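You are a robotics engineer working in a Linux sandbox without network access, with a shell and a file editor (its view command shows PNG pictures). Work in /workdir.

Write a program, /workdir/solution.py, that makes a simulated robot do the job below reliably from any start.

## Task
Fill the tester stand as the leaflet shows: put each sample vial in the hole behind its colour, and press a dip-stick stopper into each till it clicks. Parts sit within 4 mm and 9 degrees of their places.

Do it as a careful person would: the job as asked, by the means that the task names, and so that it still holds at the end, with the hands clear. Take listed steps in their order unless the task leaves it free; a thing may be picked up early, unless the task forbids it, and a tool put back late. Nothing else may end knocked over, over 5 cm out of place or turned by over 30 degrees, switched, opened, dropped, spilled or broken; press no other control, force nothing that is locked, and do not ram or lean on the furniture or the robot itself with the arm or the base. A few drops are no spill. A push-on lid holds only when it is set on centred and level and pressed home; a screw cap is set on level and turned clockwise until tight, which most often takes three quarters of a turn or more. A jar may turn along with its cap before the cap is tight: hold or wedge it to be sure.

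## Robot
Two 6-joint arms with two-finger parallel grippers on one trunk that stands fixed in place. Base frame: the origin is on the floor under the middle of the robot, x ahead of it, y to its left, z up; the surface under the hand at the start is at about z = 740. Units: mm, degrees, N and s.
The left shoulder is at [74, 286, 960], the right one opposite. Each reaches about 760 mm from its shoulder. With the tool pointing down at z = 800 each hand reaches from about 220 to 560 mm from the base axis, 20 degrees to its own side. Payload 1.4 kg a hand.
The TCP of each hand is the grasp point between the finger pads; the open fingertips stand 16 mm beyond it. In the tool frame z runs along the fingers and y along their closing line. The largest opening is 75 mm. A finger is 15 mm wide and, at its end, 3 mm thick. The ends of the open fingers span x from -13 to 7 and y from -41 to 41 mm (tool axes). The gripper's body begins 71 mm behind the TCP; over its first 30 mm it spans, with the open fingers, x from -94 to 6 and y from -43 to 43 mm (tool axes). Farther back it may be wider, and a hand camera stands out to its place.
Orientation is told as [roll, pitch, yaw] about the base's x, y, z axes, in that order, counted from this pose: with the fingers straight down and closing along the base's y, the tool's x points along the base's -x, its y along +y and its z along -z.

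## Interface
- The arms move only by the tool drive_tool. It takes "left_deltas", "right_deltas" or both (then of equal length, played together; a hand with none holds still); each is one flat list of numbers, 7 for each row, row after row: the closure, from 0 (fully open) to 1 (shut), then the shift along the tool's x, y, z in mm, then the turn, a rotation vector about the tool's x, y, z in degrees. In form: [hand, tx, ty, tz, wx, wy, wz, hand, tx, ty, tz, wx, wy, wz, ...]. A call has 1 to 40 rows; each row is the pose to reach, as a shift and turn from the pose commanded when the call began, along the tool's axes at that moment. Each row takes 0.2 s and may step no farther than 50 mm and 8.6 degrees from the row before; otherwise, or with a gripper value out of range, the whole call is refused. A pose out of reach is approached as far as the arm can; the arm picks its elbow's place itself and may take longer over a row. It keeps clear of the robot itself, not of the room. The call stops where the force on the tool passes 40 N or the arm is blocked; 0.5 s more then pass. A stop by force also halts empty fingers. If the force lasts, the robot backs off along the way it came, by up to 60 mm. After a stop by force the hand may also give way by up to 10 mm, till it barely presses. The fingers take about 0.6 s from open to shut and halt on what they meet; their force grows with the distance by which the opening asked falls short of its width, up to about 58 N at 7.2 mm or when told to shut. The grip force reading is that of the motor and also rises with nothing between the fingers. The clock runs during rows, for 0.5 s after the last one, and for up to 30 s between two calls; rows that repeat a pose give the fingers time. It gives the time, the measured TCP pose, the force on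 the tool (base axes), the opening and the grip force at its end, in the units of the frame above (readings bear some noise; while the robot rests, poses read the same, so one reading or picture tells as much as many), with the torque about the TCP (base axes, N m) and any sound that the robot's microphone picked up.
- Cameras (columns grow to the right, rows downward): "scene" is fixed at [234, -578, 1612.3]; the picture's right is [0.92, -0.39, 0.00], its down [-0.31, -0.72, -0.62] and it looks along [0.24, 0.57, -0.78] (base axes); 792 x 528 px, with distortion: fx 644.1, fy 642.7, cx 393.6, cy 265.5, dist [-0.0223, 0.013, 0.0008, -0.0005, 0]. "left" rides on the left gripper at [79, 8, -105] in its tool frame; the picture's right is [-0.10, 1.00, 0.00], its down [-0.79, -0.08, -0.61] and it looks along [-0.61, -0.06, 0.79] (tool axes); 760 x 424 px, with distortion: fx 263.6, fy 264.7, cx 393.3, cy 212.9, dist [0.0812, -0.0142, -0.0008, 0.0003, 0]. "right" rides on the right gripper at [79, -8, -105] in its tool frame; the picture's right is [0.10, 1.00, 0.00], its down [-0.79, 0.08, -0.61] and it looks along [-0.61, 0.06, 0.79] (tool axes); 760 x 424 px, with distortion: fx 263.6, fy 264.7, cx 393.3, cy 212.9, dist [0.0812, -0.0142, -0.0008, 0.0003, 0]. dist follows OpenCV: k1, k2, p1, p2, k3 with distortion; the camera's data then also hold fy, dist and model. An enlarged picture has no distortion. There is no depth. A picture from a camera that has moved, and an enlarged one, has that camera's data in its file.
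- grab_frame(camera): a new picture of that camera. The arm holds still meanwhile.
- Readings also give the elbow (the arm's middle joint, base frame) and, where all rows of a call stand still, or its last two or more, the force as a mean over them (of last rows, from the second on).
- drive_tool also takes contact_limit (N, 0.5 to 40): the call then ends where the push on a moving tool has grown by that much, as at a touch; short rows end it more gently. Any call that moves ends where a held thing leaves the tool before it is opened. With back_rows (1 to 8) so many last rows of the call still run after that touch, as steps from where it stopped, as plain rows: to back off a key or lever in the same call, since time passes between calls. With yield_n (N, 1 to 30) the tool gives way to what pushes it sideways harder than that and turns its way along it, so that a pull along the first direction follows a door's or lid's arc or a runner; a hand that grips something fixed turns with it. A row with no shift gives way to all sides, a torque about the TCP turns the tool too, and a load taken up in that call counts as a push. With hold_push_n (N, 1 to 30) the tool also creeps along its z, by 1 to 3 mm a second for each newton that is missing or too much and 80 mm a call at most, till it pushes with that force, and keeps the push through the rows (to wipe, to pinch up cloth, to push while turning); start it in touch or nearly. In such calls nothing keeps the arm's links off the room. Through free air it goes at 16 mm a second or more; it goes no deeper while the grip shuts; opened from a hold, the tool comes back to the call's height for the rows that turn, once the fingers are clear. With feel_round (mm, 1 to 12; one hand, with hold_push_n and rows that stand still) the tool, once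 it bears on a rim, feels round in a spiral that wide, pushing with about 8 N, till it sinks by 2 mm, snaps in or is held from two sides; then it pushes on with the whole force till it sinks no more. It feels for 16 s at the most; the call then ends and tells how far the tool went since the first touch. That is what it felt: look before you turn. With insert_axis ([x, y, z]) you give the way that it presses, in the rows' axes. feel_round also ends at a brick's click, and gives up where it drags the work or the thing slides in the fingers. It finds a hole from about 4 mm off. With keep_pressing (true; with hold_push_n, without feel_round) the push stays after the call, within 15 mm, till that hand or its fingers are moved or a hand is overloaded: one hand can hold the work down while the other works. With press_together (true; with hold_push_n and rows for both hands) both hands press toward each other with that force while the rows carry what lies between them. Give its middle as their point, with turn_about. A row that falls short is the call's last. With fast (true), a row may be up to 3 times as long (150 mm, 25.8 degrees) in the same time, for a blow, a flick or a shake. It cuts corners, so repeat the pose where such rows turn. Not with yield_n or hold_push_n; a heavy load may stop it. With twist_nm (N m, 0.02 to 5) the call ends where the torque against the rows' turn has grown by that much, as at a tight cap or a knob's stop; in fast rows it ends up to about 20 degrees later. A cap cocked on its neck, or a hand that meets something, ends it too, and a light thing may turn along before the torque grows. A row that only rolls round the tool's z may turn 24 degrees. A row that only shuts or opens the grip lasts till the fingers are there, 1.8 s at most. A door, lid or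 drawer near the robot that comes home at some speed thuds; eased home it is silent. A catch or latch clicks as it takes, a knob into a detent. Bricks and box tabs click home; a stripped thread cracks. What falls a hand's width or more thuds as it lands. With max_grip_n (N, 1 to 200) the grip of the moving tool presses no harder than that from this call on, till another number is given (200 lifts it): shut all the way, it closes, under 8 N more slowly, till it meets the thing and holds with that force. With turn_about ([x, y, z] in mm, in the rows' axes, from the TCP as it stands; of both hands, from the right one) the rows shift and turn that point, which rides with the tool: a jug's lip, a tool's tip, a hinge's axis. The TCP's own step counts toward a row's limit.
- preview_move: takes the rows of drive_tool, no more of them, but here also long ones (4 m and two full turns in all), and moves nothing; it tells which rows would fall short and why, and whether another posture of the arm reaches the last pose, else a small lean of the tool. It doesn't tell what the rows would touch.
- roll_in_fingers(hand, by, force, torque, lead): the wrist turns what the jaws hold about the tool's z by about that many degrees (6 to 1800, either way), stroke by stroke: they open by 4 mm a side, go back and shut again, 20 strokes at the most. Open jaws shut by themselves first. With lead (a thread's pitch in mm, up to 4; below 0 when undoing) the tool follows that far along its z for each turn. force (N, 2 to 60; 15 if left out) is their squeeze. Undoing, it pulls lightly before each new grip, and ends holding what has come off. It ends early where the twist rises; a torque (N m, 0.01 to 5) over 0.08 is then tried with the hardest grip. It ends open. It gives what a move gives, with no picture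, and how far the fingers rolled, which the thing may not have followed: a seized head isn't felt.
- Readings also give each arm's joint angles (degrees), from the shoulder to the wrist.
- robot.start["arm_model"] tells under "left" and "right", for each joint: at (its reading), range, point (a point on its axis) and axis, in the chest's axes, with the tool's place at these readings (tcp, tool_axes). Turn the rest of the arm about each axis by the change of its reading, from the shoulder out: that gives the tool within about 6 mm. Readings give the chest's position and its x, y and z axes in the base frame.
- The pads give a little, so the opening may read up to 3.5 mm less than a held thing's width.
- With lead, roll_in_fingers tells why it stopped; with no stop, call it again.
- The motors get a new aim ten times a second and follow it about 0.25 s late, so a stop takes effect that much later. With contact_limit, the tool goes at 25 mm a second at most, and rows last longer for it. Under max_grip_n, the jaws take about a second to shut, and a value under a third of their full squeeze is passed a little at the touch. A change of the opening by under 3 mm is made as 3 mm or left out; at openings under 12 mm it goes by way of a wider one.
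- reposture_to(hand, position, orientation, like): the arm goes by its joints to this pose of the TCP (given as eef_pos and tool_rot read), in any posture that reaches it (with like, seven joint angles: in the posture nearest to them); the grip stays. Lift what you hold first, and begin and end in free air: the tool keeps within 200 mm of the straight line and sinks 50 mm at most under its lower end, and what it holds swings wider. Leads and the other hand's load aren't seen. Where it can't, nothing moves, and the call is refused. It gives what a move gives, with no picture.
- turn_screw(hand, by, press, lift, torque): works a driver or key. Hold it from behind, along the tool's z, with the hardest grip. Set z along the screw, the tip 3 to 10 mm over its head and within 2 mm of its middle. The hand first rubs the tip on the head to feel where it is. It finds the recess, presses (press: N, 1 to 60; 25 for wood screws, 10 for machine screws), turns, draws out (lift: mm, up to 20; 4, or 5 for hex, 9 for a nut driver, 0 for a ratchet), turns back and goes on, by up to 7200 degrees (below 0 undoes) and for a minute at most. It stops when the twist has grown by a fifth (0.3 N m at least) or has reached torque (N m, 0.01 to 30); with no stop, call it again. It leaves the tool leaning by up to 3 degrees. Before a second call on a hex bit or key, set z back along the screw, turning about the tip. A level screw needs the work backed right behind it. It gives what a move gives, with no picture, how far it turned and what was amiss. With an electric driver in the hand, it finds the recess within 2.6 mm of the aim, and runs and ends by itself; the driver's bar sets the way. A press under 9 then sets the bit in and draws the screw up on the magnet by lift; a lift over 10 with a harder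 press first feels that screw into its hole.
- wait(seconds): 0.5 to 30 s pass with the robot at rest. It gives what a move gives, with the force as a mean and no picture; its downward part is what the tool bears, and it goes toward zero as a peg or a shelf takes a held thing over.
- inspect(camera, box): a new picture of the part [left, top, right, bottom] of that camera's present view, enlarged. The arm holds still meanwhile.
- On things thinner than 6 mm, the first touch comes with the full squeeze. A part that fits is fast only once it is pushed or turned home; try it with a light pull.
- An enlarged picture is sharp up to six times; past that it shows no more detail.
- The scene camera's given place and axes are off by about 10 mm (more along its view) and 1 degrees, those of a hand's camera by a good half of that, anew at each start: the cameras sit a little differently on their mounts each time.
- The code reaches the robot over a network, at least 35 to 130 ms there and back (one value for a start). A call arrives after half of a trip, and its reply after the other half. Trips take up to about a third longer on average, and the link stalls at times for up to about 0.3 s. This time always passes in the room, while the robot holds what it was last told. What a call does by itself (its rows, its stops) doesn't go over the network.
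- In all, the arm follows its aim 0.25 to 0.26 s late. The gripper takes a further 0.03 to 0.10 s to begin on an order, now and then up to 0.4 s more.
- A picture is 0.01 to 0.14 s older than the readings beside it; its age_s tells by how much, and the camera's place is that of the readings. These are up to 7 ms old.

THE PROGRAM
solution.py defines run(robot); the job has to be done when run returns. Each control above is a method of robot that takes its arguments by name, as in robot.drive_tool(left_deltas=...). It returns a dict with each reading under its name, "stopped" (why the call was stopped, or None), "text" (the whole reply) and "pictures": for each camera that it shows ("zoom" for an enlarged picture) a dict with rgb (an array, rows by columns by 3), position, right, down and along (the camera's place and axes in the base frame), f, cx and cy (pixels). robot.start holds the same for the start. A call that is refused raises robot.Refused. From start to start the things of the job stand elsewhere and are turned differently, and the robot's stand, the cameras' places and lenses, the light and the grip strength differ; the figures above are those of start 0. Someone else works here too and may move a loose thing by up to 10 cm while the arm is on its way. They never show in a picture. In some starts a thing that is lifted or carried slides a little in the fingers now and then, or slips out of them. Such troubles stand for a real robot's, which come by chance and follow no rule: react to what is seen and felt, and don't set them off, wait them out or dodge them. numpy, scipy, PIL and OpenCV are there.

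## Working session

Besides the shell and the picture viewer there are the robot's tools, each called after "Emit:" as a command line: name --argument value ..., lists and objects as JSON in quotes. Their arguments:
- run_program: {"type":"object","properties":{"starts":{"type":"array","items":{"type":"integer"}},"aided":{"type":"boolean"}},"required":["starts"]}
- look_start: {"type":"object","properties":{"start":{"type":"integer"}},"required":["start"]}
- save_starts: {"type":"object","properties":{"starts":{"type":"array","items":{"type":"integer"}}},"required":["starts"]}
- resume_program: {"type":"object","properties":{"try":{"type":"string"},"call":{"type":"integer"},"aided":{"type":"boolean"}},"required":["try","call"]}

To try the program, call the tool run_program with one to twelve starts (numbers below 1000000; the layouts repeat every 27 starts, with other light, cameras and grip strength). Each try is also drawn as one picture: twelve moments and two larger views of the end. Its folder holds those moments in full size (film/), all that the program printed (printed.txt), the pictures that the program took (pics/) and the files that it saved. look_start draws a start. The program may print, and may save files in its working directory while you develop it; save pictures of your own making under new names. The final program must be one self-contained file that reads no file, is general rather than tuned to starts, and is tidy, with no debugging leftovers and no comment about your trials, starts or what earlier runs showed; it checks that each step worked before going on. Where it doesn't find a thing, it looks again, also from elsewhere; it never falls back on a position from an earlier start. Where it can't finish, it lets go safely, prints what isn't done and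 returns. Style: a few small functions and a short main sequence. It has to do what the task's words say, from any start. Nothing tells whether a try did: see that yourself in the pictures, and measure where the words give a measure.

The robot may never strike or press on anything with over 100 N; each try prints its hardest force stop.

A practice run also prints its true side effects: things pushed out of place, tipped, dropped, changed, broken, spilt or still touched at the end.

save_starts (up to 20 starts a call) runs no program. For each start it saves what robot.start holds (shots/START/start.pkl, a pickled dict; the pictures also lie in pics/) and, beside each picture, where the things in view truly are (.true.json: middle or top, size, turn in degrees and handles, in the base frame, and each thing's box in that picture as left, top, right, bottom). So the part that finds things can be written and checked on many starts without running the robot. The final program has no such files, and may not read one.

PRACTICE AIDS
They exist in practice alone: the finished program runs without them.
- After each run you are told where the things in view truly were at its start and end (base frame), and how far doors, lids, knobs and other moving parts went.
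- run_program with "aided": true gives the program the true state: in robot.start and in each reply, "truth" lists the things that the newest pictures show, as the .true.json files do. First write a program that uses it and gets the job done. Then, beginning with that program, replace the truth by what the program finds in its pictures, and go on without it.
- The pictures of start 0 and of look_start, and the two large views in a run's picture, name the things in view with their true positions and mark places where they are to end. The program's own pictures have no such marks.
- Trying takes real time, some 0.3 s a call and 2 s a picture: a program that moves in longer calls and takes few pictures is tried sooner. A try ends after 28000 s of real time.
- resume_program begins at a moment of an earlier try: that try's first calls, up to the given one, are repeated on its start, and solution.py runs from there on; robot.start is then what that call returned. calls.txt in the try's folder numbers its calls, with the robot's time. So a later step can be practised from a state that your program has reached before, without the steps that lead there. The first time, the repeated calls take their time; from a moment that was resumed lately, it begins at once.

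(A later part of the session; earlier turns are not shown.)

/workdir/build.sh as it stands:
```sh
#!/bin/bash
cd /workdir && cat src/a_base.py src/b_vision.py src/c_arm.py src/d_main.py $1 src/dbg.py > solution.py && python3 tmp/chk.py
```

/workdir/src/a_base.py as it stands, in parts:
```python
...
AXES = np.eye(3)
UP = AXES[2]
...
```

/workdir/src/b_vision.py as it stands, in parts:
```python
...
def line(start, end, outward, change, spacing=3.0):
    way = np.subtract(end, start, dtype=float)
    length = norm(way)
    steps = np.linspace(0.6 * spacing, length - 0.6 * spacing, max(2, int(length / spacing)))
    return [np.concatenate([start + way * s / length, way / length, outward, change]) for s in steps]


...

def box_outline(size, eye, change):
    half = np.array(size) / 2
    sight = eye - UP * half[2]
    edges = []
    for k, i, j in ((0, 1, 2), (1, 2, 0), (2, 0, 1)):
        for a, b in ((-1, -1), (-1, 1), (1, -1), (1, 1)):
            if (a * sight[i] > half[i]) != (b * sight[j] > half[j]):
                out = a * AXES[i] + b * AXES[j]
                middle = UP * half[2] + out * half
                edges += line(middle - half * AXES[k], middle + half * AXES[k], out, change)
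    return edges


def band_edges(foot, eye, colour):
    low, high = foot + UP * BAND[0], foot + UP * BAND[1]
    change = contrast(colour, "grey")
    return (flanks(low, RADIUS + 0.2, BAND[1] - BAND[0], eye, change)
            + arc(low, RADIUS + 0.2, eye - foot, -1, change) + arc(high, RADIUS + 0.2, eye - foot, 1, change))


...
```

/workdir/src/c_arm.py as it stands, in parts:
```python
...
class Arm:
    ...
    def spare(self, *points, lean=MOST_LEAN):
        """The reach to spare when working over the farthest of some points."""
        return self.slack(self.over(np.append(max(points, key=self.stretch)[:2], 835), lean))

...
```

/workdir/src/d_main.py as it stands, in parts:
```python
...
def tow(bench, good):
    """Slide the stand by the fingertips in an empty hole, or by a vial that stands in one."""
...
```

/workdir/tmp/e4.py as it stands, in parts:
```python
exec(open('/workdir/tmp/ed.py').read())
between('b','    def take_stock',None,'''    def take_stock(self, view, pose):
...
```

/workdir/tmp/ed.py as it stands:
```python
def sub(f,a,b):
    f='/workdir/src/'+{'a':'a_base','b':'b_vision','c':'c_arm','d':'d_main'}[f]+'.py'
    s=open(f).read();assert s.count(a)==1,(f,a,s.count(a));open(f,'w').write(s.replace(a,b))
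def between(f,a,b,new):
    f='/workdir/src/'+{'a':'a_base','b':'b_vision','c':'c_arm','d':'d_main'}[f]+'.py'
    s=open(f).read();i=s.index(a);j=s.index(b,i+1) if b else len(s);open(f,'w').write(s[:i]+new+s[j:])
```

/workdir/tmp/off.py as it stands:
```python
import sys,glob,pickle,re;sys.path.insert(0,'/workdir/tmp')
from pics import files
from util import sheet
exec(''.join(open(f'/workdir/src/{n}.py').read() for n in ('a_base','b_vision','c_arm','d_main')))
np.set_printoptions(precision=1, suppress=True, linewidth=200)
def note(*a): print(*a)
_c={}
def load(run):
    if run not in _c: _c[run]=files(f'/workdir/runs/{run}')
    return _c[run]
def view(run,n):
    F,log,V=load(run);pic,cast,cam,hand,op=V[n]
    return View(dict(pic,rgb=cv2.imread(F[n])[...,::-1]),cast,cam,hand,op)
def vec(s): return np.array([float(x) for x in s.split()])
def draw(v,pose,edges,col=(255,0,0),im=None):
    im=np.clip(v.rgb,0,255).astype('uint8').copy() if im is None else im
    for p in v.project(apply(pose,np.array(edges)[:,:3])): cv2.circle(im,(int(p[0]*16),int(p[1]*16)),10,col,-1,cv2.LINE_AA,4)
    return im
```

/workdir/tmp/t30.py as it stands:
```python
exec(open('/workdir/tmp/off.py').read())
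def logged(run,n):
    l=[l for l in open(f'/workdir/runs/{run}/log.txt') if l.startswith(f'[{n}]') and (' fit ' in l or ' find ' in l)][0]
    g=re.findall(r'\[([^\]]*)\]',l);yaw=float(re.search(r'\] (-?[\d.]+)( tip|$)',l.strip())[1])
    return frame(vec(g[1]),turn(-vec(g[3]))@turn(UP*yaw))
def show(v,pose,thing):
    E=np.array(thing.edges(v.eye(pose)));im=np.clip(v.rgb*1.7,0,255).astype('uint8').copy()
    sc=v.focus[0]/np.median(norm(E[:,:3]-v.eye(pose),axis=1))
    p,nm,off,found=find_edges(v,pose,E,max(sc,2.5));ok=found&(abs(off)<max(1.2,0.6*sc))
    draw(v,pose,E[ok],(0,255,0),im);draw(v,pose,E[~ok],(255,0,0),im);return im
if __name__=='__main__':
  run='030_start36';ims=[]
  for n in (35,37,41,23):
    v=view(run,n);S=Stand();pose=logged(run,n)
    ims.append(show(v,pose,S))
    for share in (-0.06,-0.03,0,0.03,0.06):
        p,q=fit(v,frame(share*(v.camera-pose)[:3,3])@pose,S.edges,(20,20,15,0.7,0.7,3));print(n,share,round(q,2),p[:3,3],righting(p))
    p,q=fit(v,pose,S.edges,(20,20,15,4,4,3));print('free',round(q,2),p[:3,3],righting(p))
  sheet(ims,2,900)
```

```bash
cd /workdir && head -c 29000 src/d_main.py
```

```text
# ---------------------------------------------------------------- finding things

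def seat(thing, index, height=0.0):
    return apply(thing.pose, thing.seats[index] + UP * height)


def match(thing, view, pose, tilt=1.0):
    """Fit a thing from a rough guess; gives its pose and the share of its edges that bear it out."""
    if isinstance(thing, Block) and thing.pose is not None and pose[:3, 0] @ thing.pose[:3, 0] < 0:
        pose = pose @ frame(axes=turn(UP * 180))
    for _ in range(3):
        if isinstance(thing, Block):
            thing.take_stock(view, pose)
        pose, quality = fit(view, pose, thing.edges, (30, 30, 15, tilt, tilt, 10))
    return pose, quality


def guesses(thing, view, middle, reach):
    fits = [match(thing, view, guess) for guess in search(view, thing.marks(), middle, reach)]
    return [pose for pose, quality in sorted(fits, key=lambda found: -found[1])]


def lookouts(arm):
    """Take the hand from one high place to the next, and give the view from each."""
    arm.rise()
    for out, inward, lean in ((310, 30, 28), (330, 52, 30), (330, 5, 28), (430, 30, 28), (240, 35, 10)):
        place = arm.shoulder + turn(-UP * inward * np.sign(arm.shoulder[1])) @ [out, 0, 0]
        arm.move(arm.over(place, lean))
        yield arm.look_past()


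def find(arm, thing, tilt=1.0):
    for view in lookouts(arm):
        for guess in guesses(thing, view, np.array([400, 0, TABLE]), 400)[:3]:
            pose, quality = match(thing, arm.look_past(apply(guess, UP * 20), 2.8), guess, tilt)
            note('  find', arm.side, thing.name, round(quality, 2), pose[:3, 3], (pose - guess)[:3, 3], righting(pose), round(heading(pose[:3, 0]), 1))
            if quality > 0.78:
                thing.pose = arm.level(pose)
                return
    raise Trouble(f"the {thing.name} was not found")


def track(thing, view):
    """Fit a thing that should be about where it was; other guesses are tried till one fits well."""
    def starts():
        yield thing.pose
        for share in (0, -0.07, 0.07):
            yield frame(share * (view.camera - thing.pose)[:3, 3]) @ fits[0][0]
        for guess in search(view, thing.marks(), thing.pose[:3, 3], 36, count=3):
            yield frame(guess[:3, 3], thing.pose[:3, :3])
            yield fits[-1][0]

    fits = []
    for start in starts():
        fits.append(fit(view, start, thing.edges, (20, 20, 15, 0.7, 0.7, 3)))
        if fits[-1][1] > 0.87:
            break
    return max(fits, key=lambda found: found[1])


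def follow(arm, thing, index):
    """Measure a thing anew round one of its seats; gives the view."""
    view = arm.look_past(apply(thing.pose, [*thing.seats[index][:2] * 0.7, thing.size[2]]), 1.8)
    pose, quality = track(thing, view)
    note('  fit', arm.side, thing.name, round(quality, 2), pose[:3, 3], (pose - thing.pose)[:3, 3], righting(pose), round(heading(pose[:3, 0]), 1), 'tip', arm.tip)
    shift, twist = gap(pose, thing.pose)
    if quality < 0.62 or twist > 15 or (shift > 20 and arm.tip[2] < CLEAR - 14):
        find(arm, thing)
        raise Trouble(f"the {thing.name} was not where it had been")
    thing.pose = arm.level(pose)
    view.camera = arm.pose @ arm.lens
    return view


def find_leaning(arm, block):
    """Look from three sides for a stopper that leans by its block, and give it a seat there."""
    def head(eye):
        return head_edges(np.zeros(3), eye) + arc(UP * HEAD, RADIUS, eye, -1, np.zeros(4))

    views, found = [], []
    for side in (-80, 0, 80):
        arm.move(arm.over(apply(arm.facing(block.pose[:3, 3]), [-100, side, 150]), 30))
        views.append(arm.look(apply(block.pose, UP * 35), 2.3))
        block.pose = arm.level(pose := track(block, views[-1])[0])
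        views[-1].camera = inv(pose) @ views[-1].camera
    shifts = lattice(*[np.arange(-12, 12, 1.2)] * 3)
    for middle in lattice(range(-84, 85, 24), range(-60, 61, 24), [block.size[2] - 6]):
        scores = np.min([sweep(view, frame(middle), head, shifts) for view in views], 0)
        scores *= np.any(abs(middle + shifts)[:, :2] > np.array(block.size[:2]) / 2, 1)
        found.append((scores.max(), middle + shifts[scores.argmax()]))
    note('EVENT leaning', sorted(found, key=lambda one: -one[0])[:5])
    score, place = max(found, key=lambda one: one[0])
    if score > 0.55:
        block.parts[len(block.seats)] = "white"
        block.seats.append(place)
    return score > 0.55


def calibrate(arm, stand):
    """Measure the camera against the fingertips, then the hand's slant against the stand."""
    views = []
    for y, lean in ((340, 55), (270, 60), (200, 60), (420, 50), (480, 30), (360, 10), (120, 10)):
        arm.move(arm.over(np.array([330 + 2 * lean, np.sign(arm.shoulder[1]) * y, 930.0 + 2 * lean]), lean))
        views.append(arm.look(arm.tip, 2.6))
        if len(views) >= 3 and arm.measure_lens(views):
            note('lens', arm.lens[:3, 3])
            return find(arm, stand, tilt=4)
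    raise Trouble(f"the {arm.side} camera does not show its fingertips")


# ---------------------------------------------------------------- handling one part

def check_hold(arm):
    if arm.reading("width") < 9:
        arm.held = None
        raise Trouble("the part is not in the fingers")


def close_up(arm):
    check_hold(arm)
    return arm.look(arm.tip - UP * 13, 3.3)


def check_slip(arm):
    """See whether the held part has shifted; a shift has to show against other backgrounds too."""
    def apart(one, other):
        return norm(apply(one, UP * arm.held.end) - apply(other, UP * arm.held.end))

    poses, start = [arm.held.measure(close_up(arm))], arm.pose
    note('  held', (inv(arm.held.pose) @ poses[0])[:3, 3], turn_of((inv(arm.held.pose) @ poses[0])[:3, :3]), truth('sample' if arm.held.name == 'vial' else 'dip', arm.tip), arm.reading('width'))
    if apart(poses[0], arm.held.pose) > arm.held.doubt:
        for shift in ((-70, 35, 10), (-100, 0, 20), (-70, -35, 10), (-25, 0, 5)):
            arm.move(frame(arm.facing(arm.tip)[:3, :3] @ shift) @ start)
            poses.append(arm.held.measure(close_up(arm)))
        note('EVENT slip', [np.r_[(inv(arm.held.pose) @ p)[2, 3], turn_of((inv(arm.held.pose) @ p)[:3, :3])[1]] for p in poses])
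        arm.held.pose = min(poses, key=lambda pose: sum(apart(pose, other) for other in poses))


def hover(arm, thing, index, goal, above, allowed):
    """Go to a height over the pose that goal() gives, and look again till the miss is small."""
    point = apply(arm.held.pose, UP * max(arm.held.end, -above)) if arm.held else TIP
    for _ in range(5):
        arm.ease(raised(goal(), above), point)
        follow(arm, thing, index)
        miss = arm.miss(raised(goal(), above), point)
        note('    miss', above, miss @ arm.facing(arm.tip)[:3, :3], arm.trim)
        if norm(miss[:2] if above else miss) < allowed:
            return
    if norm(miss[:2] if above else miss) > 2 * allowed:
        raise Trouble(f"the hand did not get to its place over the {thing.name}")


def descend(arm, thing, index, goal, steps):
    """Look at a seat from a little way off, then come down over it by steps."""
    arm.rise()
    tip = apply(goal(), TIP)
    arm.move(frame(UP * (CLEAR - tip[2]) - 70 * arm.facing(tip)[:3, 0]) @ goal())
    if arm.held:
        check_slip(arm)
    follow(arm, thing, index)
    if arm.slack(goal()) < -20:
        raise Trouble(f"the {thing.name} is out of reach")
    for step in steps:
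        hover(arm, thing, index, goal, *step)


def reach_down(arm, thing, index, height, lean, opening, swing=0.0):
    """Bring the fingertips to a height over a seat; gives the seat's pose in the hand."""
    def place():
        return arm.facing(seat(thing, index)) @ frame(axes=turn(UP * swing))

    arm.rise()
    arm.closure = 1 - opening / 75
    descend(arm, thing, index, lambda: place() @ frame([-2, 0, height]) @ leaning(lean),
            ((36, 9), (20, 4), (8, 4), (0, 2)))
    return inv(arm.pose) @ place()


def take(arm, block, index, lean):
    """Grip a part. One that only leans is easily upset: it is snatched, with the hand clear of the block."""
    swing, squeeze = 0, 25
    if index >= len(block.holes):
        swing, squeeze = heading(apply(inv(arm.facing(seat(block, index))), block.pose[:3, 3])), 200
        lean = max(lean, 32)
    pose = reach_down(arm, block, index, block.kind.grasp, lean, AJAR, np.clip(swing, -30, 30))
    arm.grip(squeeze)
    note('grasp', pose[:3, 3], apply(inv(pose), TIP))
    pose[1, 3] = 0
    del block.seats[len(block.holes):]
    arm.held, arm.clicked = block.kind(block.parts.pop(index), pose, close_up(arm)), False


def lower(arm, thing, index, bias):
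    """Lower the held part, upright, onto a seat, aiming a little beside it by a bias."""
    def goal():
        return arm.facing(seat(thing, index, height)) @ frame([*bias, 0]) @ inv(part.pose)

    part = arm.held
    height = part.seat if isinstance(thing, Stand) else 0
    descend(arm, thing, index, goal, part.steps)
    arm.move(frame(-arm.facing(arm.tip)[:3, 0] - 2.5 * UP) @ goal(), 4)
    miss = arm.miss(goal())
    note('    in', miss @ arm.facing(arm.tip)[:3, :3], arm.reading('force'), 'slack', arm.slack(goal()))
    check_hold(arm)
    if not arm.clicked and (norm(miss[:2]) > 6 or miss[2] > part.proud):
        raise Trouble(f"the {part.name} did not go in")


def press(arm):
    """Press the held stopper straight down, harder each time, till it has clicked and stays in."""
    start = arm.aim
    for force in (23, 27, 31):
        arm.grip(200)
        rest = arm.read
        pushes = np.interp(range(21), (0, 9, 10, 20), (2, force, force, 3))
        arm.drive([arm.straining(arm.read, -UP * push) for push in pushes])
        note('    press' if force == 23 else 'EVENT press', force, arm.read[:3, 3] - rest[:3, 3], arm.reading('force'))
        if arm.clicked:
            arm.release()
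            note('    opened', arm.read[:3, 3] - rest[:3, 3])
        if arm.clicked:
            return
        arm.drive([raised(start, 3)] * 2)
    raise Trouble("the stopper did not click")


def let_go(arm):
    if arm.reading("width") < AJAR - 3:
        arm.release()
    arm.held = None
    arm.rise()


def deliver(arm, thing, index):
    """Seat the held part and let go of it; after a miss, look and aim anew."""
    for bias in ((-0.5, 0), (0.8, 0), (-1.7, 0), (-0.5, 1), (-0.5, -1)):
        try:
            lower(arm, thing, index, bias)
            if isinstance(thing, Stand) and isinstance(arm.held, Stopper):
                press(arm)
            return let_go(arm)
        except Trouble as trouble:
            note('TROUBLE', trouble)
            reason = trouble
            if not arm.held:
                break
    raise reason


def empty_hand(arm, block):
    """Return a held part to its block or, failing that, set it down on the table."""
    if arm.held:
        free = set(range(len(block.holes))) - set(block.parts)
        with suppress(Trouble):
            deliver(arm, block, min(free, key=lambda index: arm.stretch(seat(block, index))))
    if arm.held:
        arm.park()
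        arm.move(raised(arm.pose, TABLE + 8 - apply(arm.pose @ arm.held.pose, UP * arm.held.end)[2]), 8)
        let_go(arm)


def sees_vial(arm, stand, hole):
    """Whether the vial of a hole's colour stands in it, all the way down."""
    arm.rise()
    for side in (0, 50, -50):
        if side:
            arm.move(arm.over(apply(arm.facing(seat(stand, hole)), [-70, side, 135]), 30))
        with suppress(Trouble):
            view, place = follow(arm, stand, hole), frame(seat(stand, hole))
            pose, quality = fit(view, place, lambda eye: band_edges(np.zeros(3), eye, COLOURS[hole]), (1, 1, 5, 1, 1, 1))
            note('  vial' if not side else 'EVENT vial', hole, round(quality, 2), (pose - place)[:3, 3])
            if quality > 0.4 and gap(place, pose)[0] < 5:
                return True
    return False


# ---------------------------------------------------------------- bringing the stand within reach

def touches(thing, pose, other, room=10):
    boxes = [(tuple(p[:2, 3]), (t.size[0] + room, t.size[1] + room), heading(p[:3, 0]))
             for t, p in ((thing, pose), (other, other.pose))]
    return cv2.rotatedRectangleIntersection(*boxes)[0] != cv2.INTERSECT_NONE


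def towed(pose, handle, way):
    """Where the stand slides to when a point of it is drawn a short way."""
    lever = handle - pose[:3, 3]
    return frame(way) @ turn_about(handle, UP * np.degrees(np.cross(lever, way)[2] / (60 ** 2 + lever @ lever))) @ pose


def plan_tow(bench, good):
    """The shortest straight pull on one hole that gives the stand a good pose, clear of the blocks."""
    stand = bench.stand
    tows = [(arm, hole, turn(UP * angle)[:, 0], stand.pose) for hole in (2, 3, 1, 4, 0, 5) for arm in bench.arms
            for angle in range(0, 360, 10) if arm.spare(seat(stand, hole)) > 20]
    for length in range(5, 250, 5):
        tows = [(arm, hole, way, towed(pose, apply(pose, stand.seats[hole]), 5 * way)) for arm, hole, way, pose in tows]
        tows = [(arm, hole, way, pose) for arm, hole, way, pose in tows
                if arm.spare(apply(pose, stand.seats[hole])) > 20 and gap(stand.pose, pose)[1] < 15
                and not any(touches(stand, pose, block) for block in bench.blocks)]
        for arm, hole, way, pose in tows:
            if good(pose):
                return arm, hole, way, length
    raise Trouble("the stand is out of reach and cannot be drawn nearer")


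def tow(bench, good):
    """Slide the stand by the fingertips in an empty hole, or by a vial that stands in one."""
    stand, (arm, hole, way, length) = bench.stand, plan_tow(bench, good)
    note('TOW', arm.side, hole, way, length)
    call_on(bench, arm)
    lean = arm.lean_for(seat(stand, hole), seat(stand, hole) + way * length)
    height, opening = (Vial.grasp, AJAR) if hole in stand.filled else (12, 0)
    reach_down(arm, stand, hole, height, lean, opening)
    arm.grip(25)
    steps = [(0, 1), (0, 2)] + [(gone, 3) for gone in range(0, length + 6, 5)] + [(length, 2), (length, 1)]
    arm.drive([arm.straining(frame(way * gone) @ arm.read, (5 * way - 4 * UP) * k / 3) for gone, k in steps])
    arm.release(opening)
    find(arm, stand)


# ---------------------------------------------------------------- the job

def call_on(bench, arm):
    """Get the other arm out of this one's way."""
    if bench.arm is not arm:
        bench.arm.park()
        bench.arm = arm


def survey(bench):
    """Measure each hand against the stand, and find the block on its side."""
    for arm, block in reversed(list(zip(bench.arms, bench.blocks))):
        call_on(bench, arm)
        calibrate(arm, bench.stand)
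        find(arm, block)


def choose(bench, block, shade, target):
    """The reach to spare, the arm and the seat in the block that make the easiest way to a target."""
    seats = [index for index in block.parts if block.parts[index] == shade]
    if not seats:
        raise Trouble(f"no {shade} {block.kind.name} was found")
    options = [(arm.spare(seat(block, index), target), arm, index)
               for arm in bench.arms for index in [k for k in seats if k >= len(block.holes)] or seats]
    return max(options, key=lambda option: (min(option[0], 10), option[1].spare(seat(block, option[2]))))


def fetch(bench, block, shade, hole):
    """Pick up the part for a hole, having drawn the stand nearer if no hand reaches both."""
    def spare(pose):
        return choose(bench, block, shade, apply(pose, stand.seats[hole]))[0]

    stand = bench.stand
    if spare(stand.pose) < 0:
        tow(bench, lambda pose: spare(pose) > 15)
    if spare(stand.pose) < -10:
        raise Trouble("the hole is out of reach")
    _, arm, index = choose(bench, block, shade, seat(stand, hole))
    call_on(bench, arm)
    note('TAKE', arm.side, shade, index, hole, arm.lean_for(seat(block, index), seat(stand, hole)), block.parts)
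    take(arm, block, index, arm.lean_for(seat(block, index), seat(stand, hole)))


def fill(bench, block, shade, hole):
    """Put one part in its place; after a mishap, take stock of its block and begin anew."""
    reason = "it was not seen in its place"
    for attempt in range(5):
        bench.arm.clicked = False
        try:
            if attempt:
                find(bench.arm, block)
            fetch(bench, block, shade, hole)
            deliver(bench.arm, bench.stand, hole)
        except Trouble as trouble:
            note('TROUBLE fill', trouble)
            reason = trouble
            empty_hand(bench.arm, block)
        if bench.arm.clicked if block.kind is Stopper else sees_vial(bench.arm, bench.stand, hole):
            bench.stand.filled.add(hole)
            return block.shades.remove(shade)
    print(f"Not done: the {block.kind.name} for {COLOURS[hole]}, as {reason}.")


def place_vials(bench):
    arm, block = bench.arms[0], bench.blocks[0]
    for hole in sorted(range(6), key=lambda hole: -arm.stretch(seat(bench.stand, hole))):
        fill(bench, block, COLOURS[hole], hole)


def place_stoppers(bench):
    """The far vials come first, but a leaning stopper, which sits askew in the hand, goes to the nearest."""
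    arm, block = bench.arms[1], bench.blocks[1]
    call_on(bench, arm)
    find(arm, block)
    askew = len(block.parts) < len(block.shades) and find_leaning(arm, block)
    for hole in sorted(bench.stand.filled, key=lambda hole: arm.stretch(seat(bench.stand, hole)), reverse=not askew):
        fill(bench, block, "white", hole)


def run(robot):
    arms = Arm(robot, "left"), Arm(robot, "right")
    blocks = Block(Vial, 16, 5, 8.4, COLOURS), Block(Stopper, 46, 46, 6.1, ["white"] * 6)
    bench = SimpleNamespace(arms=arms, arm=arms[0], stand=Stand(), blocks=blocks)
    try:
        survey(bench)
        place_vials(bench)
        place_stoppers(bench)
    except (Trouble, robot.Refused) as trouble:
        print(f"Not done: {len(blocks[0].shades)} vials and {len(blocks[1].shades)} stoppers, as {trouble}.")
    for arm in arms:
        arm.park()
```

```bash
cd /workdir && cat tmp/t31.py tmp/ed.py tmp/sum.py; cat tmp/lg.sh; grep -n "TOW" -A28 runs/030_start36/log.txt | head -90 | cut -c1-200
```

```text
exec(open('/workdir/tmp/t30.py').read().split("if __name__")[0])
from multiprocessing import Pool
def cases(run):
    filled=set();held=None;hole=None;out=[]
    for l in open(f'/workdir/runs/{run}/log.txt'):
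        m=re.match(r'\[(\d+)\]\s+(.*)',l)
        if not m: continue
        n,t=int(m[1]),m[2]
        if t.startswith('TAKE'): _,side,shade,idx,hole=t.split()[:5];hole=int(hole)
        if t.startswith('grasp'): held=(shade,vec(re.findall(r'\[([^\]]*)\]',t)[0]),vec(re.findall(r'\[([^\]]*)\]',t)[1]))
        if t.startswith('in ['): held=None
        if re.match('(EVENT )?vial \d 0.[4-9]',t): filled=filled|{hole}
        if t.startswith('fit') and 'tester' in t: out.append((run,n,filled,held,hole))
    return out
def prep(c):
    run,n,filled,held,hole=c
    v=view(run,n);S=Stand();S.filled=filled;pose=logged(run,n)
    if held:
        K=Stopper if held[0]=='white' else Vial
        v.hide(apply(frame(apply(v.hand,held[1])),K.hull))
    return v,S,pose
def job(c):
    v,S,pose=prep(c);hole=c[4] or 2
    def top(eye):
        E=S.edges(eye);return E[E[:,2]>25.5-2*(E[:,12]!=0)]
    a,qa=fit(v,pose,S.edges,(20,20,15,.7,.7,3));b,qb=fit(v,pose,top,(20,20,15,.7,.7,3))
    eye=v.eye(b);d=lambda p:norm(apply(p,S.seats[hole])-v.camera[:3,3])
    ang=np.degrees(np.arcsin((abs(eye[1])-32)/norm(eye-[0,0,13])))
    return ang,d(a)-d(b),qa,qb
if __name__=='__main__':
    cv2.setNumThreads(1)
    C=[c for d in sorted(glob.glob('/workdir/runs/02[89]_*')+glob.glob('/workdir/runs/030_*')) for c in cases(d.split('/')[-1])]
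    R=np.array(Pool().map(job,C,20));np.set_printoptions(precision=2)
    for lo,hi in ((-90,-5),(-5,0),(0,3),(3,6),(6,10),(10,15),(15,20),(20,25),(25,30),(30,40),(40,90)):
        r=R[(R[:,0]>=lo)&(R[:,0]<hi)]
        if len(r): print(lo,hi,len(r),np.percentile(r[:,1],[1,16,50,84,99]),np.percentile(r[:,2:],[2,50],axis=0).T.ravel())
def sub(f,a,b):
    f='/workdir/src/'+{'a':'a_base','b':'b_vision','c':'c_arm','d':'d_main'}[f]+'.py'
    s=open(f).read();assert s.count(a)==1,(f,a,s.count(a));open(f,'w').write(s.replace(a,b))
def between(f,a,b,new):
    f='/workdir/src/'+{'a':'a_base','b':'b_vision','c':'c_arm','d':'d_main'}[f]+'.py'
    s=open(f).read();i=s.index(a);j=s.index(b,i+1) if b else len(s);open(f,'w').write(s[:i]+new+s[j:])
import sys,glob,re,collections
for d in sorted(glob.glob(f'/workdir/runs/{sys.argv[1]}_*'),key=lambda d:int(d.split('start')[-1])):
    L=open(d+'/log.txt').read().split('\n')
    ev=[re.sub(r'\s+',' ',l)[:110] for l in L if re.search('TROUBLE|TOW|NO CLICK|!!|EVENT',l) and l.split('!!')[-1].strip()!="{'heard': 'snap'}"]
    print(d.split('/')[-1],'snaps',sum('snap' in l for l in L),'arms',''.join(l.split()[2][0] for l in L if 'TAKE' in l))
    for e in ev[:int(sys.argv[2]) if len(sys.argv)>2 else 8]: print('    ',e)
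#!/bin/bash
# lg.sh run start from to [keep fits]
awk -F'[][]' -v a=$3 -v b=$4 '$2>=a && $2<=b' /workdir/runs/$1_start$2/log.txt | if [ -z "$5" ]; then grep -v " fit "; else cat; fi | sed 's/  */ /g' | cut -c1-${W:-150}
10:[31] TOW left 2 [-0.9  0.5  0. ] 35
11-[33]   fit left tester stand 0.88 [578.7 104.3 733.8] [-12.2  11.2   0.3] [ 0.3 -0.2  0. ] -9.6 tip [506.5 130.4 878.2]
12-[35]   fit left tester stand 0.88 [579.9 107.1 734.8] [0.7 2.  0.9] [ 0.3 -0.1  0. ] -9.6 tip [560.  119.2 792.7]
13-[35]     miss 36 [-2.3 -2.5  1.9] [ 0.5 -0.2 -0.8]
14-[37]   fit left tester stand 0.72 [584.  104.2 730.8] [ 4.  -3.2 -3.9] [ 0.8  0.2 -0. ] -9.6 tip [563.4 120.9 777. ]
15-[37]     miss 20 [-4.1  1.3  6.5] [ 0.2 -0.2 -1.3]
16-[39]   fit left tester stand 0.74 [583.8 104.6 730.4] [ 0.1 -0.5 -0.1] [ 0.3  0.1 -0. ] -9.6 tip [565.7 119.7 772.1]
17-[39]     miss 20 [-1.6  1.1  1.8] [ 0.5 -0.5 -1.6]
18-[41]   fit left tester stand 0.81 [582.8 105.5 731.3] [-1.   0.6  1. ] [ 0.3  0.7 -0. ] -9.2 tip [568.1 117.7 760.2]
19-[41]     miss 8 [ 3.  -0.2  1.1] [-0.1 -0.3 -1.9]
20-[43]   fit left tester stand 0.81 [583.  105.3 730.3] [ 0.8 -0.5 -0.7] [ 0.2  0.  -0. ] -9.2 tip [567.6 118.1 757.5]
21-[43]     miss 0 [1.7 0.1 7.2] [-0.9  0.  -2.9]
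22-[45]   fit left tester stand 0.79 [582.7 105.4 730.3] [-0.3 -0.   0. ] [ 0.1  0.  -0. ] -9.2 tip [567.4 118.1 757.5]
23-[45]     miss 0 [1.8 0.1 7.2] [-1.3  0.2 -3.9]
24-[47]   fit left tester stand 0.79 [582.7 105.3 730.4] [-0.  -0.1  0.1] [ 0.1 -0.   0. ] -9.2 tip [567.3 118.1 757.6]
25-[47]     miss 0 [1.8 0.1 7.2] [-1.8  0.4 -4.7]
26-[49]   fit left tester stand 0.78 [582.7 105.4 730.4] [-0. -0.  0.] [ 0. -0.  0.] -9.2 tip [567.3 118.1 757.6]
27-[49]     miss 0 [1.8 0.1 7.2] [-2.2  0.5 -5.4]
28-[51]   fit left tester stand 0.77 [583.  105.1 730. ] [ 0.3 -0.3 -0.4] [ 0. -0.  0.] -9.2 tip [567.4 118.  757.3]
29-[51]     miss 0 [1.5 0.1 7.3] [-2.6  0.7 -6.1]
30-[51] TROUBLE fill the hand did not get to its place over the tester stand
31-[54]   fit left tester stand 0.93 [578.1 111.1 733.2] [-4.9  6.   3.3] [-1.3 -0.6  0. ] -9.6 tip [559.8 121.4 865. ]
32-[54]   vial 5 0.0 [0. 0. 0.]
33-[56]   fit left tester stand 0.88 [577.7 111.7 731.2] [-1.9  4.  -2.5] [-0.8  0.1  0. ] -9.4 tip [609.1 172.3 872.7]
34-[56] EVENT vial 5 0.0 [0. 0. 0.]
35-[58]   fit left tester stand 0.99 [583.1 106.9 733.7] [ 5.6 -2.6  1.5] [ 0.1 -0.2  0. ] -9.8 tip [577.7  81.6 867.6]
36-[58] EVENT vial 5 0.0 [0. 0. 0.]
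37-[61]   find left vial block 0.95 [581.9 235.9 731.9] [0.1 0.1 0.3] [-0.3 -0.1  0. ] 110.4
38:[61] TOW left 2 [-0.8  0.6  0. ] 25
39-[63]   fit left tester stand 0.76 [577.4 103.  733.8] [-6.1 -4.3  0.1] [ 0.3 -0.1  0. ] -9.6 tip [494.3 144.3 872.5]
40-[65]   fit left tester stand 0.88 [580.5 105.9 734.8] [2.7 2.1 1. ] [ 0.3  0.2 -0. ] -9.5 tip [554.5 120.  785.9]
41-[65]     miss 36 [-8.5 -2.5 -4.7] [-1.1 -0.2 -4.3]
42-[67]   fit left tester stand 0.87 [580.9 107.  734. ] [ 0.7  0.8 -0.6] [-0.2  0.2  0. ] -9.4 tip [561.9 118.8 775.3]
43-[67]     miss 20 [-1.2 -2.   1.3] [-0.7  0.  -4. ]
44-[69]   fit left tester stand 0.84 [583.  105.3 732.2] [ 2.3 -1.6 -1.8] [ 0.7  0.5 -0. ] -8.9 tip [563.9 119.4 762.2]
45-[69]     miss 8 [-1.7 -0.1  2.4] [-0.7  0.2 -3.7]
46-[71]   fit left tester stand 0.85 [582.1 105.1 731.9] [-0.4 -0.8  0. ] [ 0.6 -0.2  0. ] -9.2 tip [563.7 119.2 757. ]
47-[71]     miss 0 [-1.5  0.   5.2] [-0.3  0.2 -4.5]
48-[73]   fit left tester stand 0.84 [582.9 105.1 731.6] [ 0.7 -0.5 -0.2] [ 0.2  0.  -0. ] -9.2 tip [564.1 119.2 757. ]
49-[73]     miss 0 [-1.9  0.1  5.6] [ 0.1  0.1 -5.3]
50-[75]   fit left tester stand 0.83 [582.7 105.2 731.3] [-0.2 -0.1 -0.2] [ 0.2 -0.   0. ] -9.2 tip [564.2 119.1 756.7]
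51-[75]     miss 0 [-1.6  0.1  5.5] [ 0.5 -0.1 -5.9]
52-[77]   fit left tester stand 0.81 [582.9 104.5 731.5] [ 0.1 -0.8  0.2] [ 0.3  0.1 -0. ] -9.2 tip [564.  118.7 757.4]
53-[77]     miss 0 [-2.   0.2  6. ] [ 0.9  0.1 -6.5]
54-[79]   fit left tester stand 0.79 [582.6 104.7 730.5] [-0.2  0.  -0.8] [ 0.1 -0.1  0. ] -9.2 tip [563.6 119.  756.7]
55-[79]     miss 0 [-2.2  0.2  6.2] [ 1.3 -0.2 -7.1]
56-[79] TROUBLE fill the hand did not get to its place over the tester stand
57-[82]   fit left tester stand 0.93 [579.6 112.  734.3] [-3.   7.1  3.8] [-1.3 -0.6  0. ] -9.4 tip [565.  120.  865.9]
58-[82]   vial 5 0.0 [0. 0. 0.]
59-[84]   fit left tester stand 0.88 [577.6 113.1 730.9] [-3.5  4.4 -3.8] [-0.8 -0.1  0. ] -9.3 tip [615.4 171.8 873.3]
60-[84] EVENT vial 5 0.0 [0. 0. 0.]
61-[86]   fit left tester stand 1.0 [584.1 108.7 733.9] [ 6.2 -2.1  2.2] [-0.1 -0.1  0. ] -9.6 tip [583.   82.3 869.8]
62-[86] EVENT vial 5 0.0 [0. 0. 0.]
63-[89]   find left vial block 0.95 [582.7 237.4 732.6] [-0.1  0.7  0.2] [-0.4  0.   0. ] 110.6
64:[89] TOW left 2 [-0.8  0.6  0. ] 25
65-[91]   fit left tester stand 0.75 [577.9 103.  734. ] [-6.4 -5.5  0.1] [ 0.3 -0.1  0. ] -9.5 tip [500.6 144.7 870.2]
66-[93]   fit left tester stand 0.81 [580.3 104.1 733.9] [2.1 0.3 0. ] [ 0.2  0.5 -0. ] -9.6 tip [560.3 119.5 784.1]
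67-[93]     miss 36 [-3.1  0.8 -5.6] [ 1.4 -0.9 -5.2]
68-[95]   fit left tester stand 0.77 [583.3 105.2 730.7] [ 3.6  0.9 -3. ] [ 0.8  0.7 -0. ] -8.9 tip [565.3 120.1 771.8]
69-[95]     miss 20 [-0.7  1.   1.5] [ 0.2 -1.5 -4.3]
70-[97]   fit left tester stand 0.83 [582.3 104.7 731.5] [-0.3 -1.3  1.2] [ 0.5 -0.3  0. ] -9.1 tip [566.8 118.1 758.2]
71-[97]     miss 8 [ 1.3  0.4 -1.2] [-0.3 -1.  -3.9]
72-[99]   fit left tester stand 0.81 [582.8 104.6 731.2] [ 0.2 -0.6 -0.3] [ 0.2 -0.   0. ] -9.1 tip [566.9 118.  758.2]
73-[99]     miss 0 [1.1 0.5 7.1] [-0.7 -0.8 -4.7]
74-[101]   fit left tester stand 0.8 [582.7 104.8 731.1] [-0.1  0.  -0. ] [ 0.1  0.  -0. ] -9.1 tip [566.9 118.1 758.1]
75-[101]     miss 0 [1.2 0.5 7. ] [-1.1 -0.7 -5.4]
76-[103]   fit left tester stand 0.8 [582.6 104.9 731.1] [-0.1 -0.   0.1] [ 0.1  0.  -0. ] -9.1 tip [566.8 118.1 758.1]
77-[103]     miss 0 [1.3 0.4 7. ] [-1.4 -0.7 -6.1]
78-[105]   fit left tester stand 0.79 [582.2 104.4 730.9] [-0.3 -0.6 -0.2] [ 0.2 -0.   0. ] -9.1 tip [566.4 117.8 758. ]
79-[105]     miss 0 [1.1 0.5 7.2] [-1.7 -0.5 -6.7]
80-[107]   fit left tester stand 0.8 [582.2 104.3 730.6] [-0.1 -0.2 -0.2] [ 0.1 -0.   0. ] -9.1 tip [566.3 117.7 757.8]
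81-[107]     miss 0 [1.1 0.5 7.2] [-2.  -0.5 -7.2]
82-[107] TROUBLE fill the hand did not get to its place over the tester stand
83-[110]   fit left tester stand 0.94 [578.5 110.5 734.2] [-3.7  6.1  3.6] [-1.3 -0.6  0. ] -9.5 tip [558.9 120.7 863. ]
84-[110]   vial 5 0.0 [0. 0. 0.]
85-[112]   fit left tester stand 0.88 [578.5 112.2 731.1] [-1.5  4.9 -3.6] [-1.   0.1  0. ] -9.3 tip [610.6 170.3 872.3]
86-[112] EVENT vial 5 0.0 [0. 0. 0.]
87-[114]   fit left tester stand 0.99 [583.4 106.9 733.8] [ 5.1 -2.5  1.7] [ 0.1 -0.1  0. ] -9.6 tip [577.4  80.5 866.6]
88-[114] EVENT vial 5 0.0 [0. 0. 0.]
89-[117]   find left vial block 0.95 [582.  236.8 732. ] [0.1 0.1 0.3] [-0.4 -0.1  0. ] 110.6
90:[117] TOW left 2 [-0.8  0.6  0. ] 25
91-[119]   fit left tester stand 0.74 [577.8 103.3 734. ] [-5.9 -3.8  0.1] [ 0.3 -0.1  0. ] -9.4 tip [496.9 142.7 872.8]
92-[121]   fit left tester stand 0.86 [579.9 105.6 734.9] [1.7 1.5 0.9] [ 0.5 -0.1  0. ] -9.5 tip [555.2 119.1 784.1]
93-[121]     miss 36 [-7.2 -2.8 -6.8] [-0.6 -0.9 -5.3]
94-[123]   fit left tester stand 0.83 [580.4 107.  734.8] [ 0.4  0.9 -0. ] [ 0.1 -0.1  0. ] -9.4 tip [559.5 118.8 771.5]
95-[123]     miss 20 [-3.2 -2.8 -3.3] [ 0.5 -0.7 -3.7]
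96-[125]   fit left tester stand 0.7 [584.  104.4 731. ] [ 3.6 -2.7 -3.7] [ 0.6  0.  -0. ] -9.5 tip [563.3 121.2 773.9]
97-[125]     miss 20 [-4.5  1.7  3. ] [ 0.4 -0.8 -3. ]
98-[127]   fit left tester stand 0.8 [583.4 105.7 732.1] [-0.6  0.7  1.3] [ 0.   1.1 -0. ] -8.7 tip [566.5 117.9 769.9]
99-[127]     miss 20 [ 1.3 -0.5 -1.9] [ 0.3 -0.6 -2.5]
```

```bash
cd /workdir && cat > tmp/e1.py <<'EOF'
exec(open('/workdir/tmp/ed.py').read())
between('b','def box_outline','def band_edges','''def box_outline(size, eye, change):
    """A box's outline, but for the edges of faces seen too flat to show their colour."""
    half = np.array(size) / 2
    sight = eye - UP * half[2]
    edges = []
    for k, i, j in ((0, 1, 2), (1, 2, 0), (2, 0, 1)):
        for a, b in ((-1, -1), (-1, 1), (1, -1), (1, 1)):
            hidden, shown = sorted([a * sight[i] - half[i], b * sight[j] - half[j]])
            if hidden < 0 and shown > 0.2 * norm(sight):
                out = a * AXES[i] + b * AXES[j]
                middle = UP * half[2] + out * half
                edges += line(middle - half * AXES[k], middle + half * AXES[k], out, change)
    return edges


''')
sub('d','''            ((36, 9), (20, 4), (8, 4), (0, 2)))''','''            ((36, 9), (20, 4), (8, 4), (0, 2) if opening else (1, 3)))''')
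sub('d','''        tow(bench, lambda pose: spare(pose) > 15)''','''        with suppress(Trouble):
            tow(bench, lambda pose: spare(pose) > 15)''')
EOF
python3 tmp/e1.py && ./build.sh && cat runs/02[89]_*/log.txt runs/030_*/log.txt | grep " find " | awk '{print $4,$6}' | sort | uniq -c | awk '{a[$2]=a[$2]" "$3"x"$1} END{for(k in a)print k,a[k]}'; head -c 600 tmp/t30.py; timeout 500 python3 tmp/t31.py
```

```text
tester  0.05x1 0.09x1 0.19x1 0.68x1 0.7x1 0.78x2 0.83x1 0.85x2 0.86x2 0.87x2 0.88x1 0.89x1 0.9x3 0.91x1 0.92x2 0.93x4 0.95x6 0.96x7 0.97x7 0.98x1 0.99x7 1.0x4
stopper  0.03x1 0.04x2 0.05x3 0.06x3 0.07x2 0.08x2 0.09x5 0.1x5 0.11x2 0.12x3 0.13x5 0.14x5 0.15x4 0.16x1 0.17x1 0.19x5 0.23x3 0.26x2 0.28x2 0.29x1 0.31x1 0.34x2 0.35x1 0.37x1 0.4x1 0.44x2 0.45x2 0.53x1 0.57x1 0.58x1 0.59x2 0.86x1 0.92x2 0.93x1 0.94x1 0.95x2 0.96x1 0.97x6 0.98x10 0.99x16 1.0x6
vial  0.16x1 0.17x2 0.21x1 0.22x2 0.23x1 0.26x1 0.32x1 0.36x1 0.46x1 0.63x1 0.88x1 0.9x2 0.91x1 0.92x1 0.93x1 0.94x10 0.95x9 0.96x1
exec(open('/workdir/tmp/off.py').read())
def logged(run,n):
    l=[l for l in open(f'/workdir/runs/{run}/log.txt') if l.startswith(f'[{n}]') and (' fit ' in l or ' find ' in l)][0]
    g=re.findall(r'\[([^\]]*)\]',l);yaw=float(re.search(r'\] (-?[\d.]+)( tip|$)',l.strip())[1])
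    return frame(vec(g[1]),turn(-vec(g[3]))@turn(UP*yaw))
def show(v,pose,thing):
    E=np.array(thing.edges(v.eye(pose)));im=np.clip(v.rgb*1.7,0,255).astype('uint8').copy()
    sc=v.focus[0]/np.median(norm(E[:,:3]-v.eye(pose),axis=1))
    p,nm,off,found=find_edges(v,pose,E,max(sc,2.5));ok=found&(abs(off)<max(1.2,0.6*sc))-90 -5 245 [-0.02  0.    0.    0.    0.21] [0.82 0.93 0.81 0.92]
-5 0 215 [-0.07  0.    0.    0.23  0.78] [0.82 0.91 0.81 0.91]
0 3 150 [-1.26  0.    0.    0.    0.77] [0.79 0.88 0.78 0.88]
3 6 95 [-1.26  0.    0.    0.46  0.84] [0.81 0.91 0.81 0.91]
6 10 45 [-0.57  0.    0.    0.36  0.94] [0.81 0.92 0.8  0.92]
10 15 133 [-0.7   0.    0.11  0.49  0.86] [0.75 0.86 0.77 0.87]
15 20 180 [-1.16 -0.16  0.11  0.42  1.13] [0.75 0.86 0.71 0.87]
20 25 320 [-0.85 -0.01  0.14  0.46  1.23] [0.74 0.86 0.74 0.86]
25 30 285 [-0.25  0.01  0.18  0.35  0.87] [0.77 0.86 0.77 0.88]
30 40 192 [-0.25  0.08  0.24  0.69  1.03] [0.77 0.86 0.76 0.87]
40 90 3 [0.19 0.19 0.2  0.29 0.33] [0.89 0.9  0.89 0.89]/workdir/tmp/t31.py:12: SyntaxWarning: invalid escape sequence '\d'
  if re.match('(EVENT )?vial \d 0.[4-9]',t): filled=filled|{hole}
```

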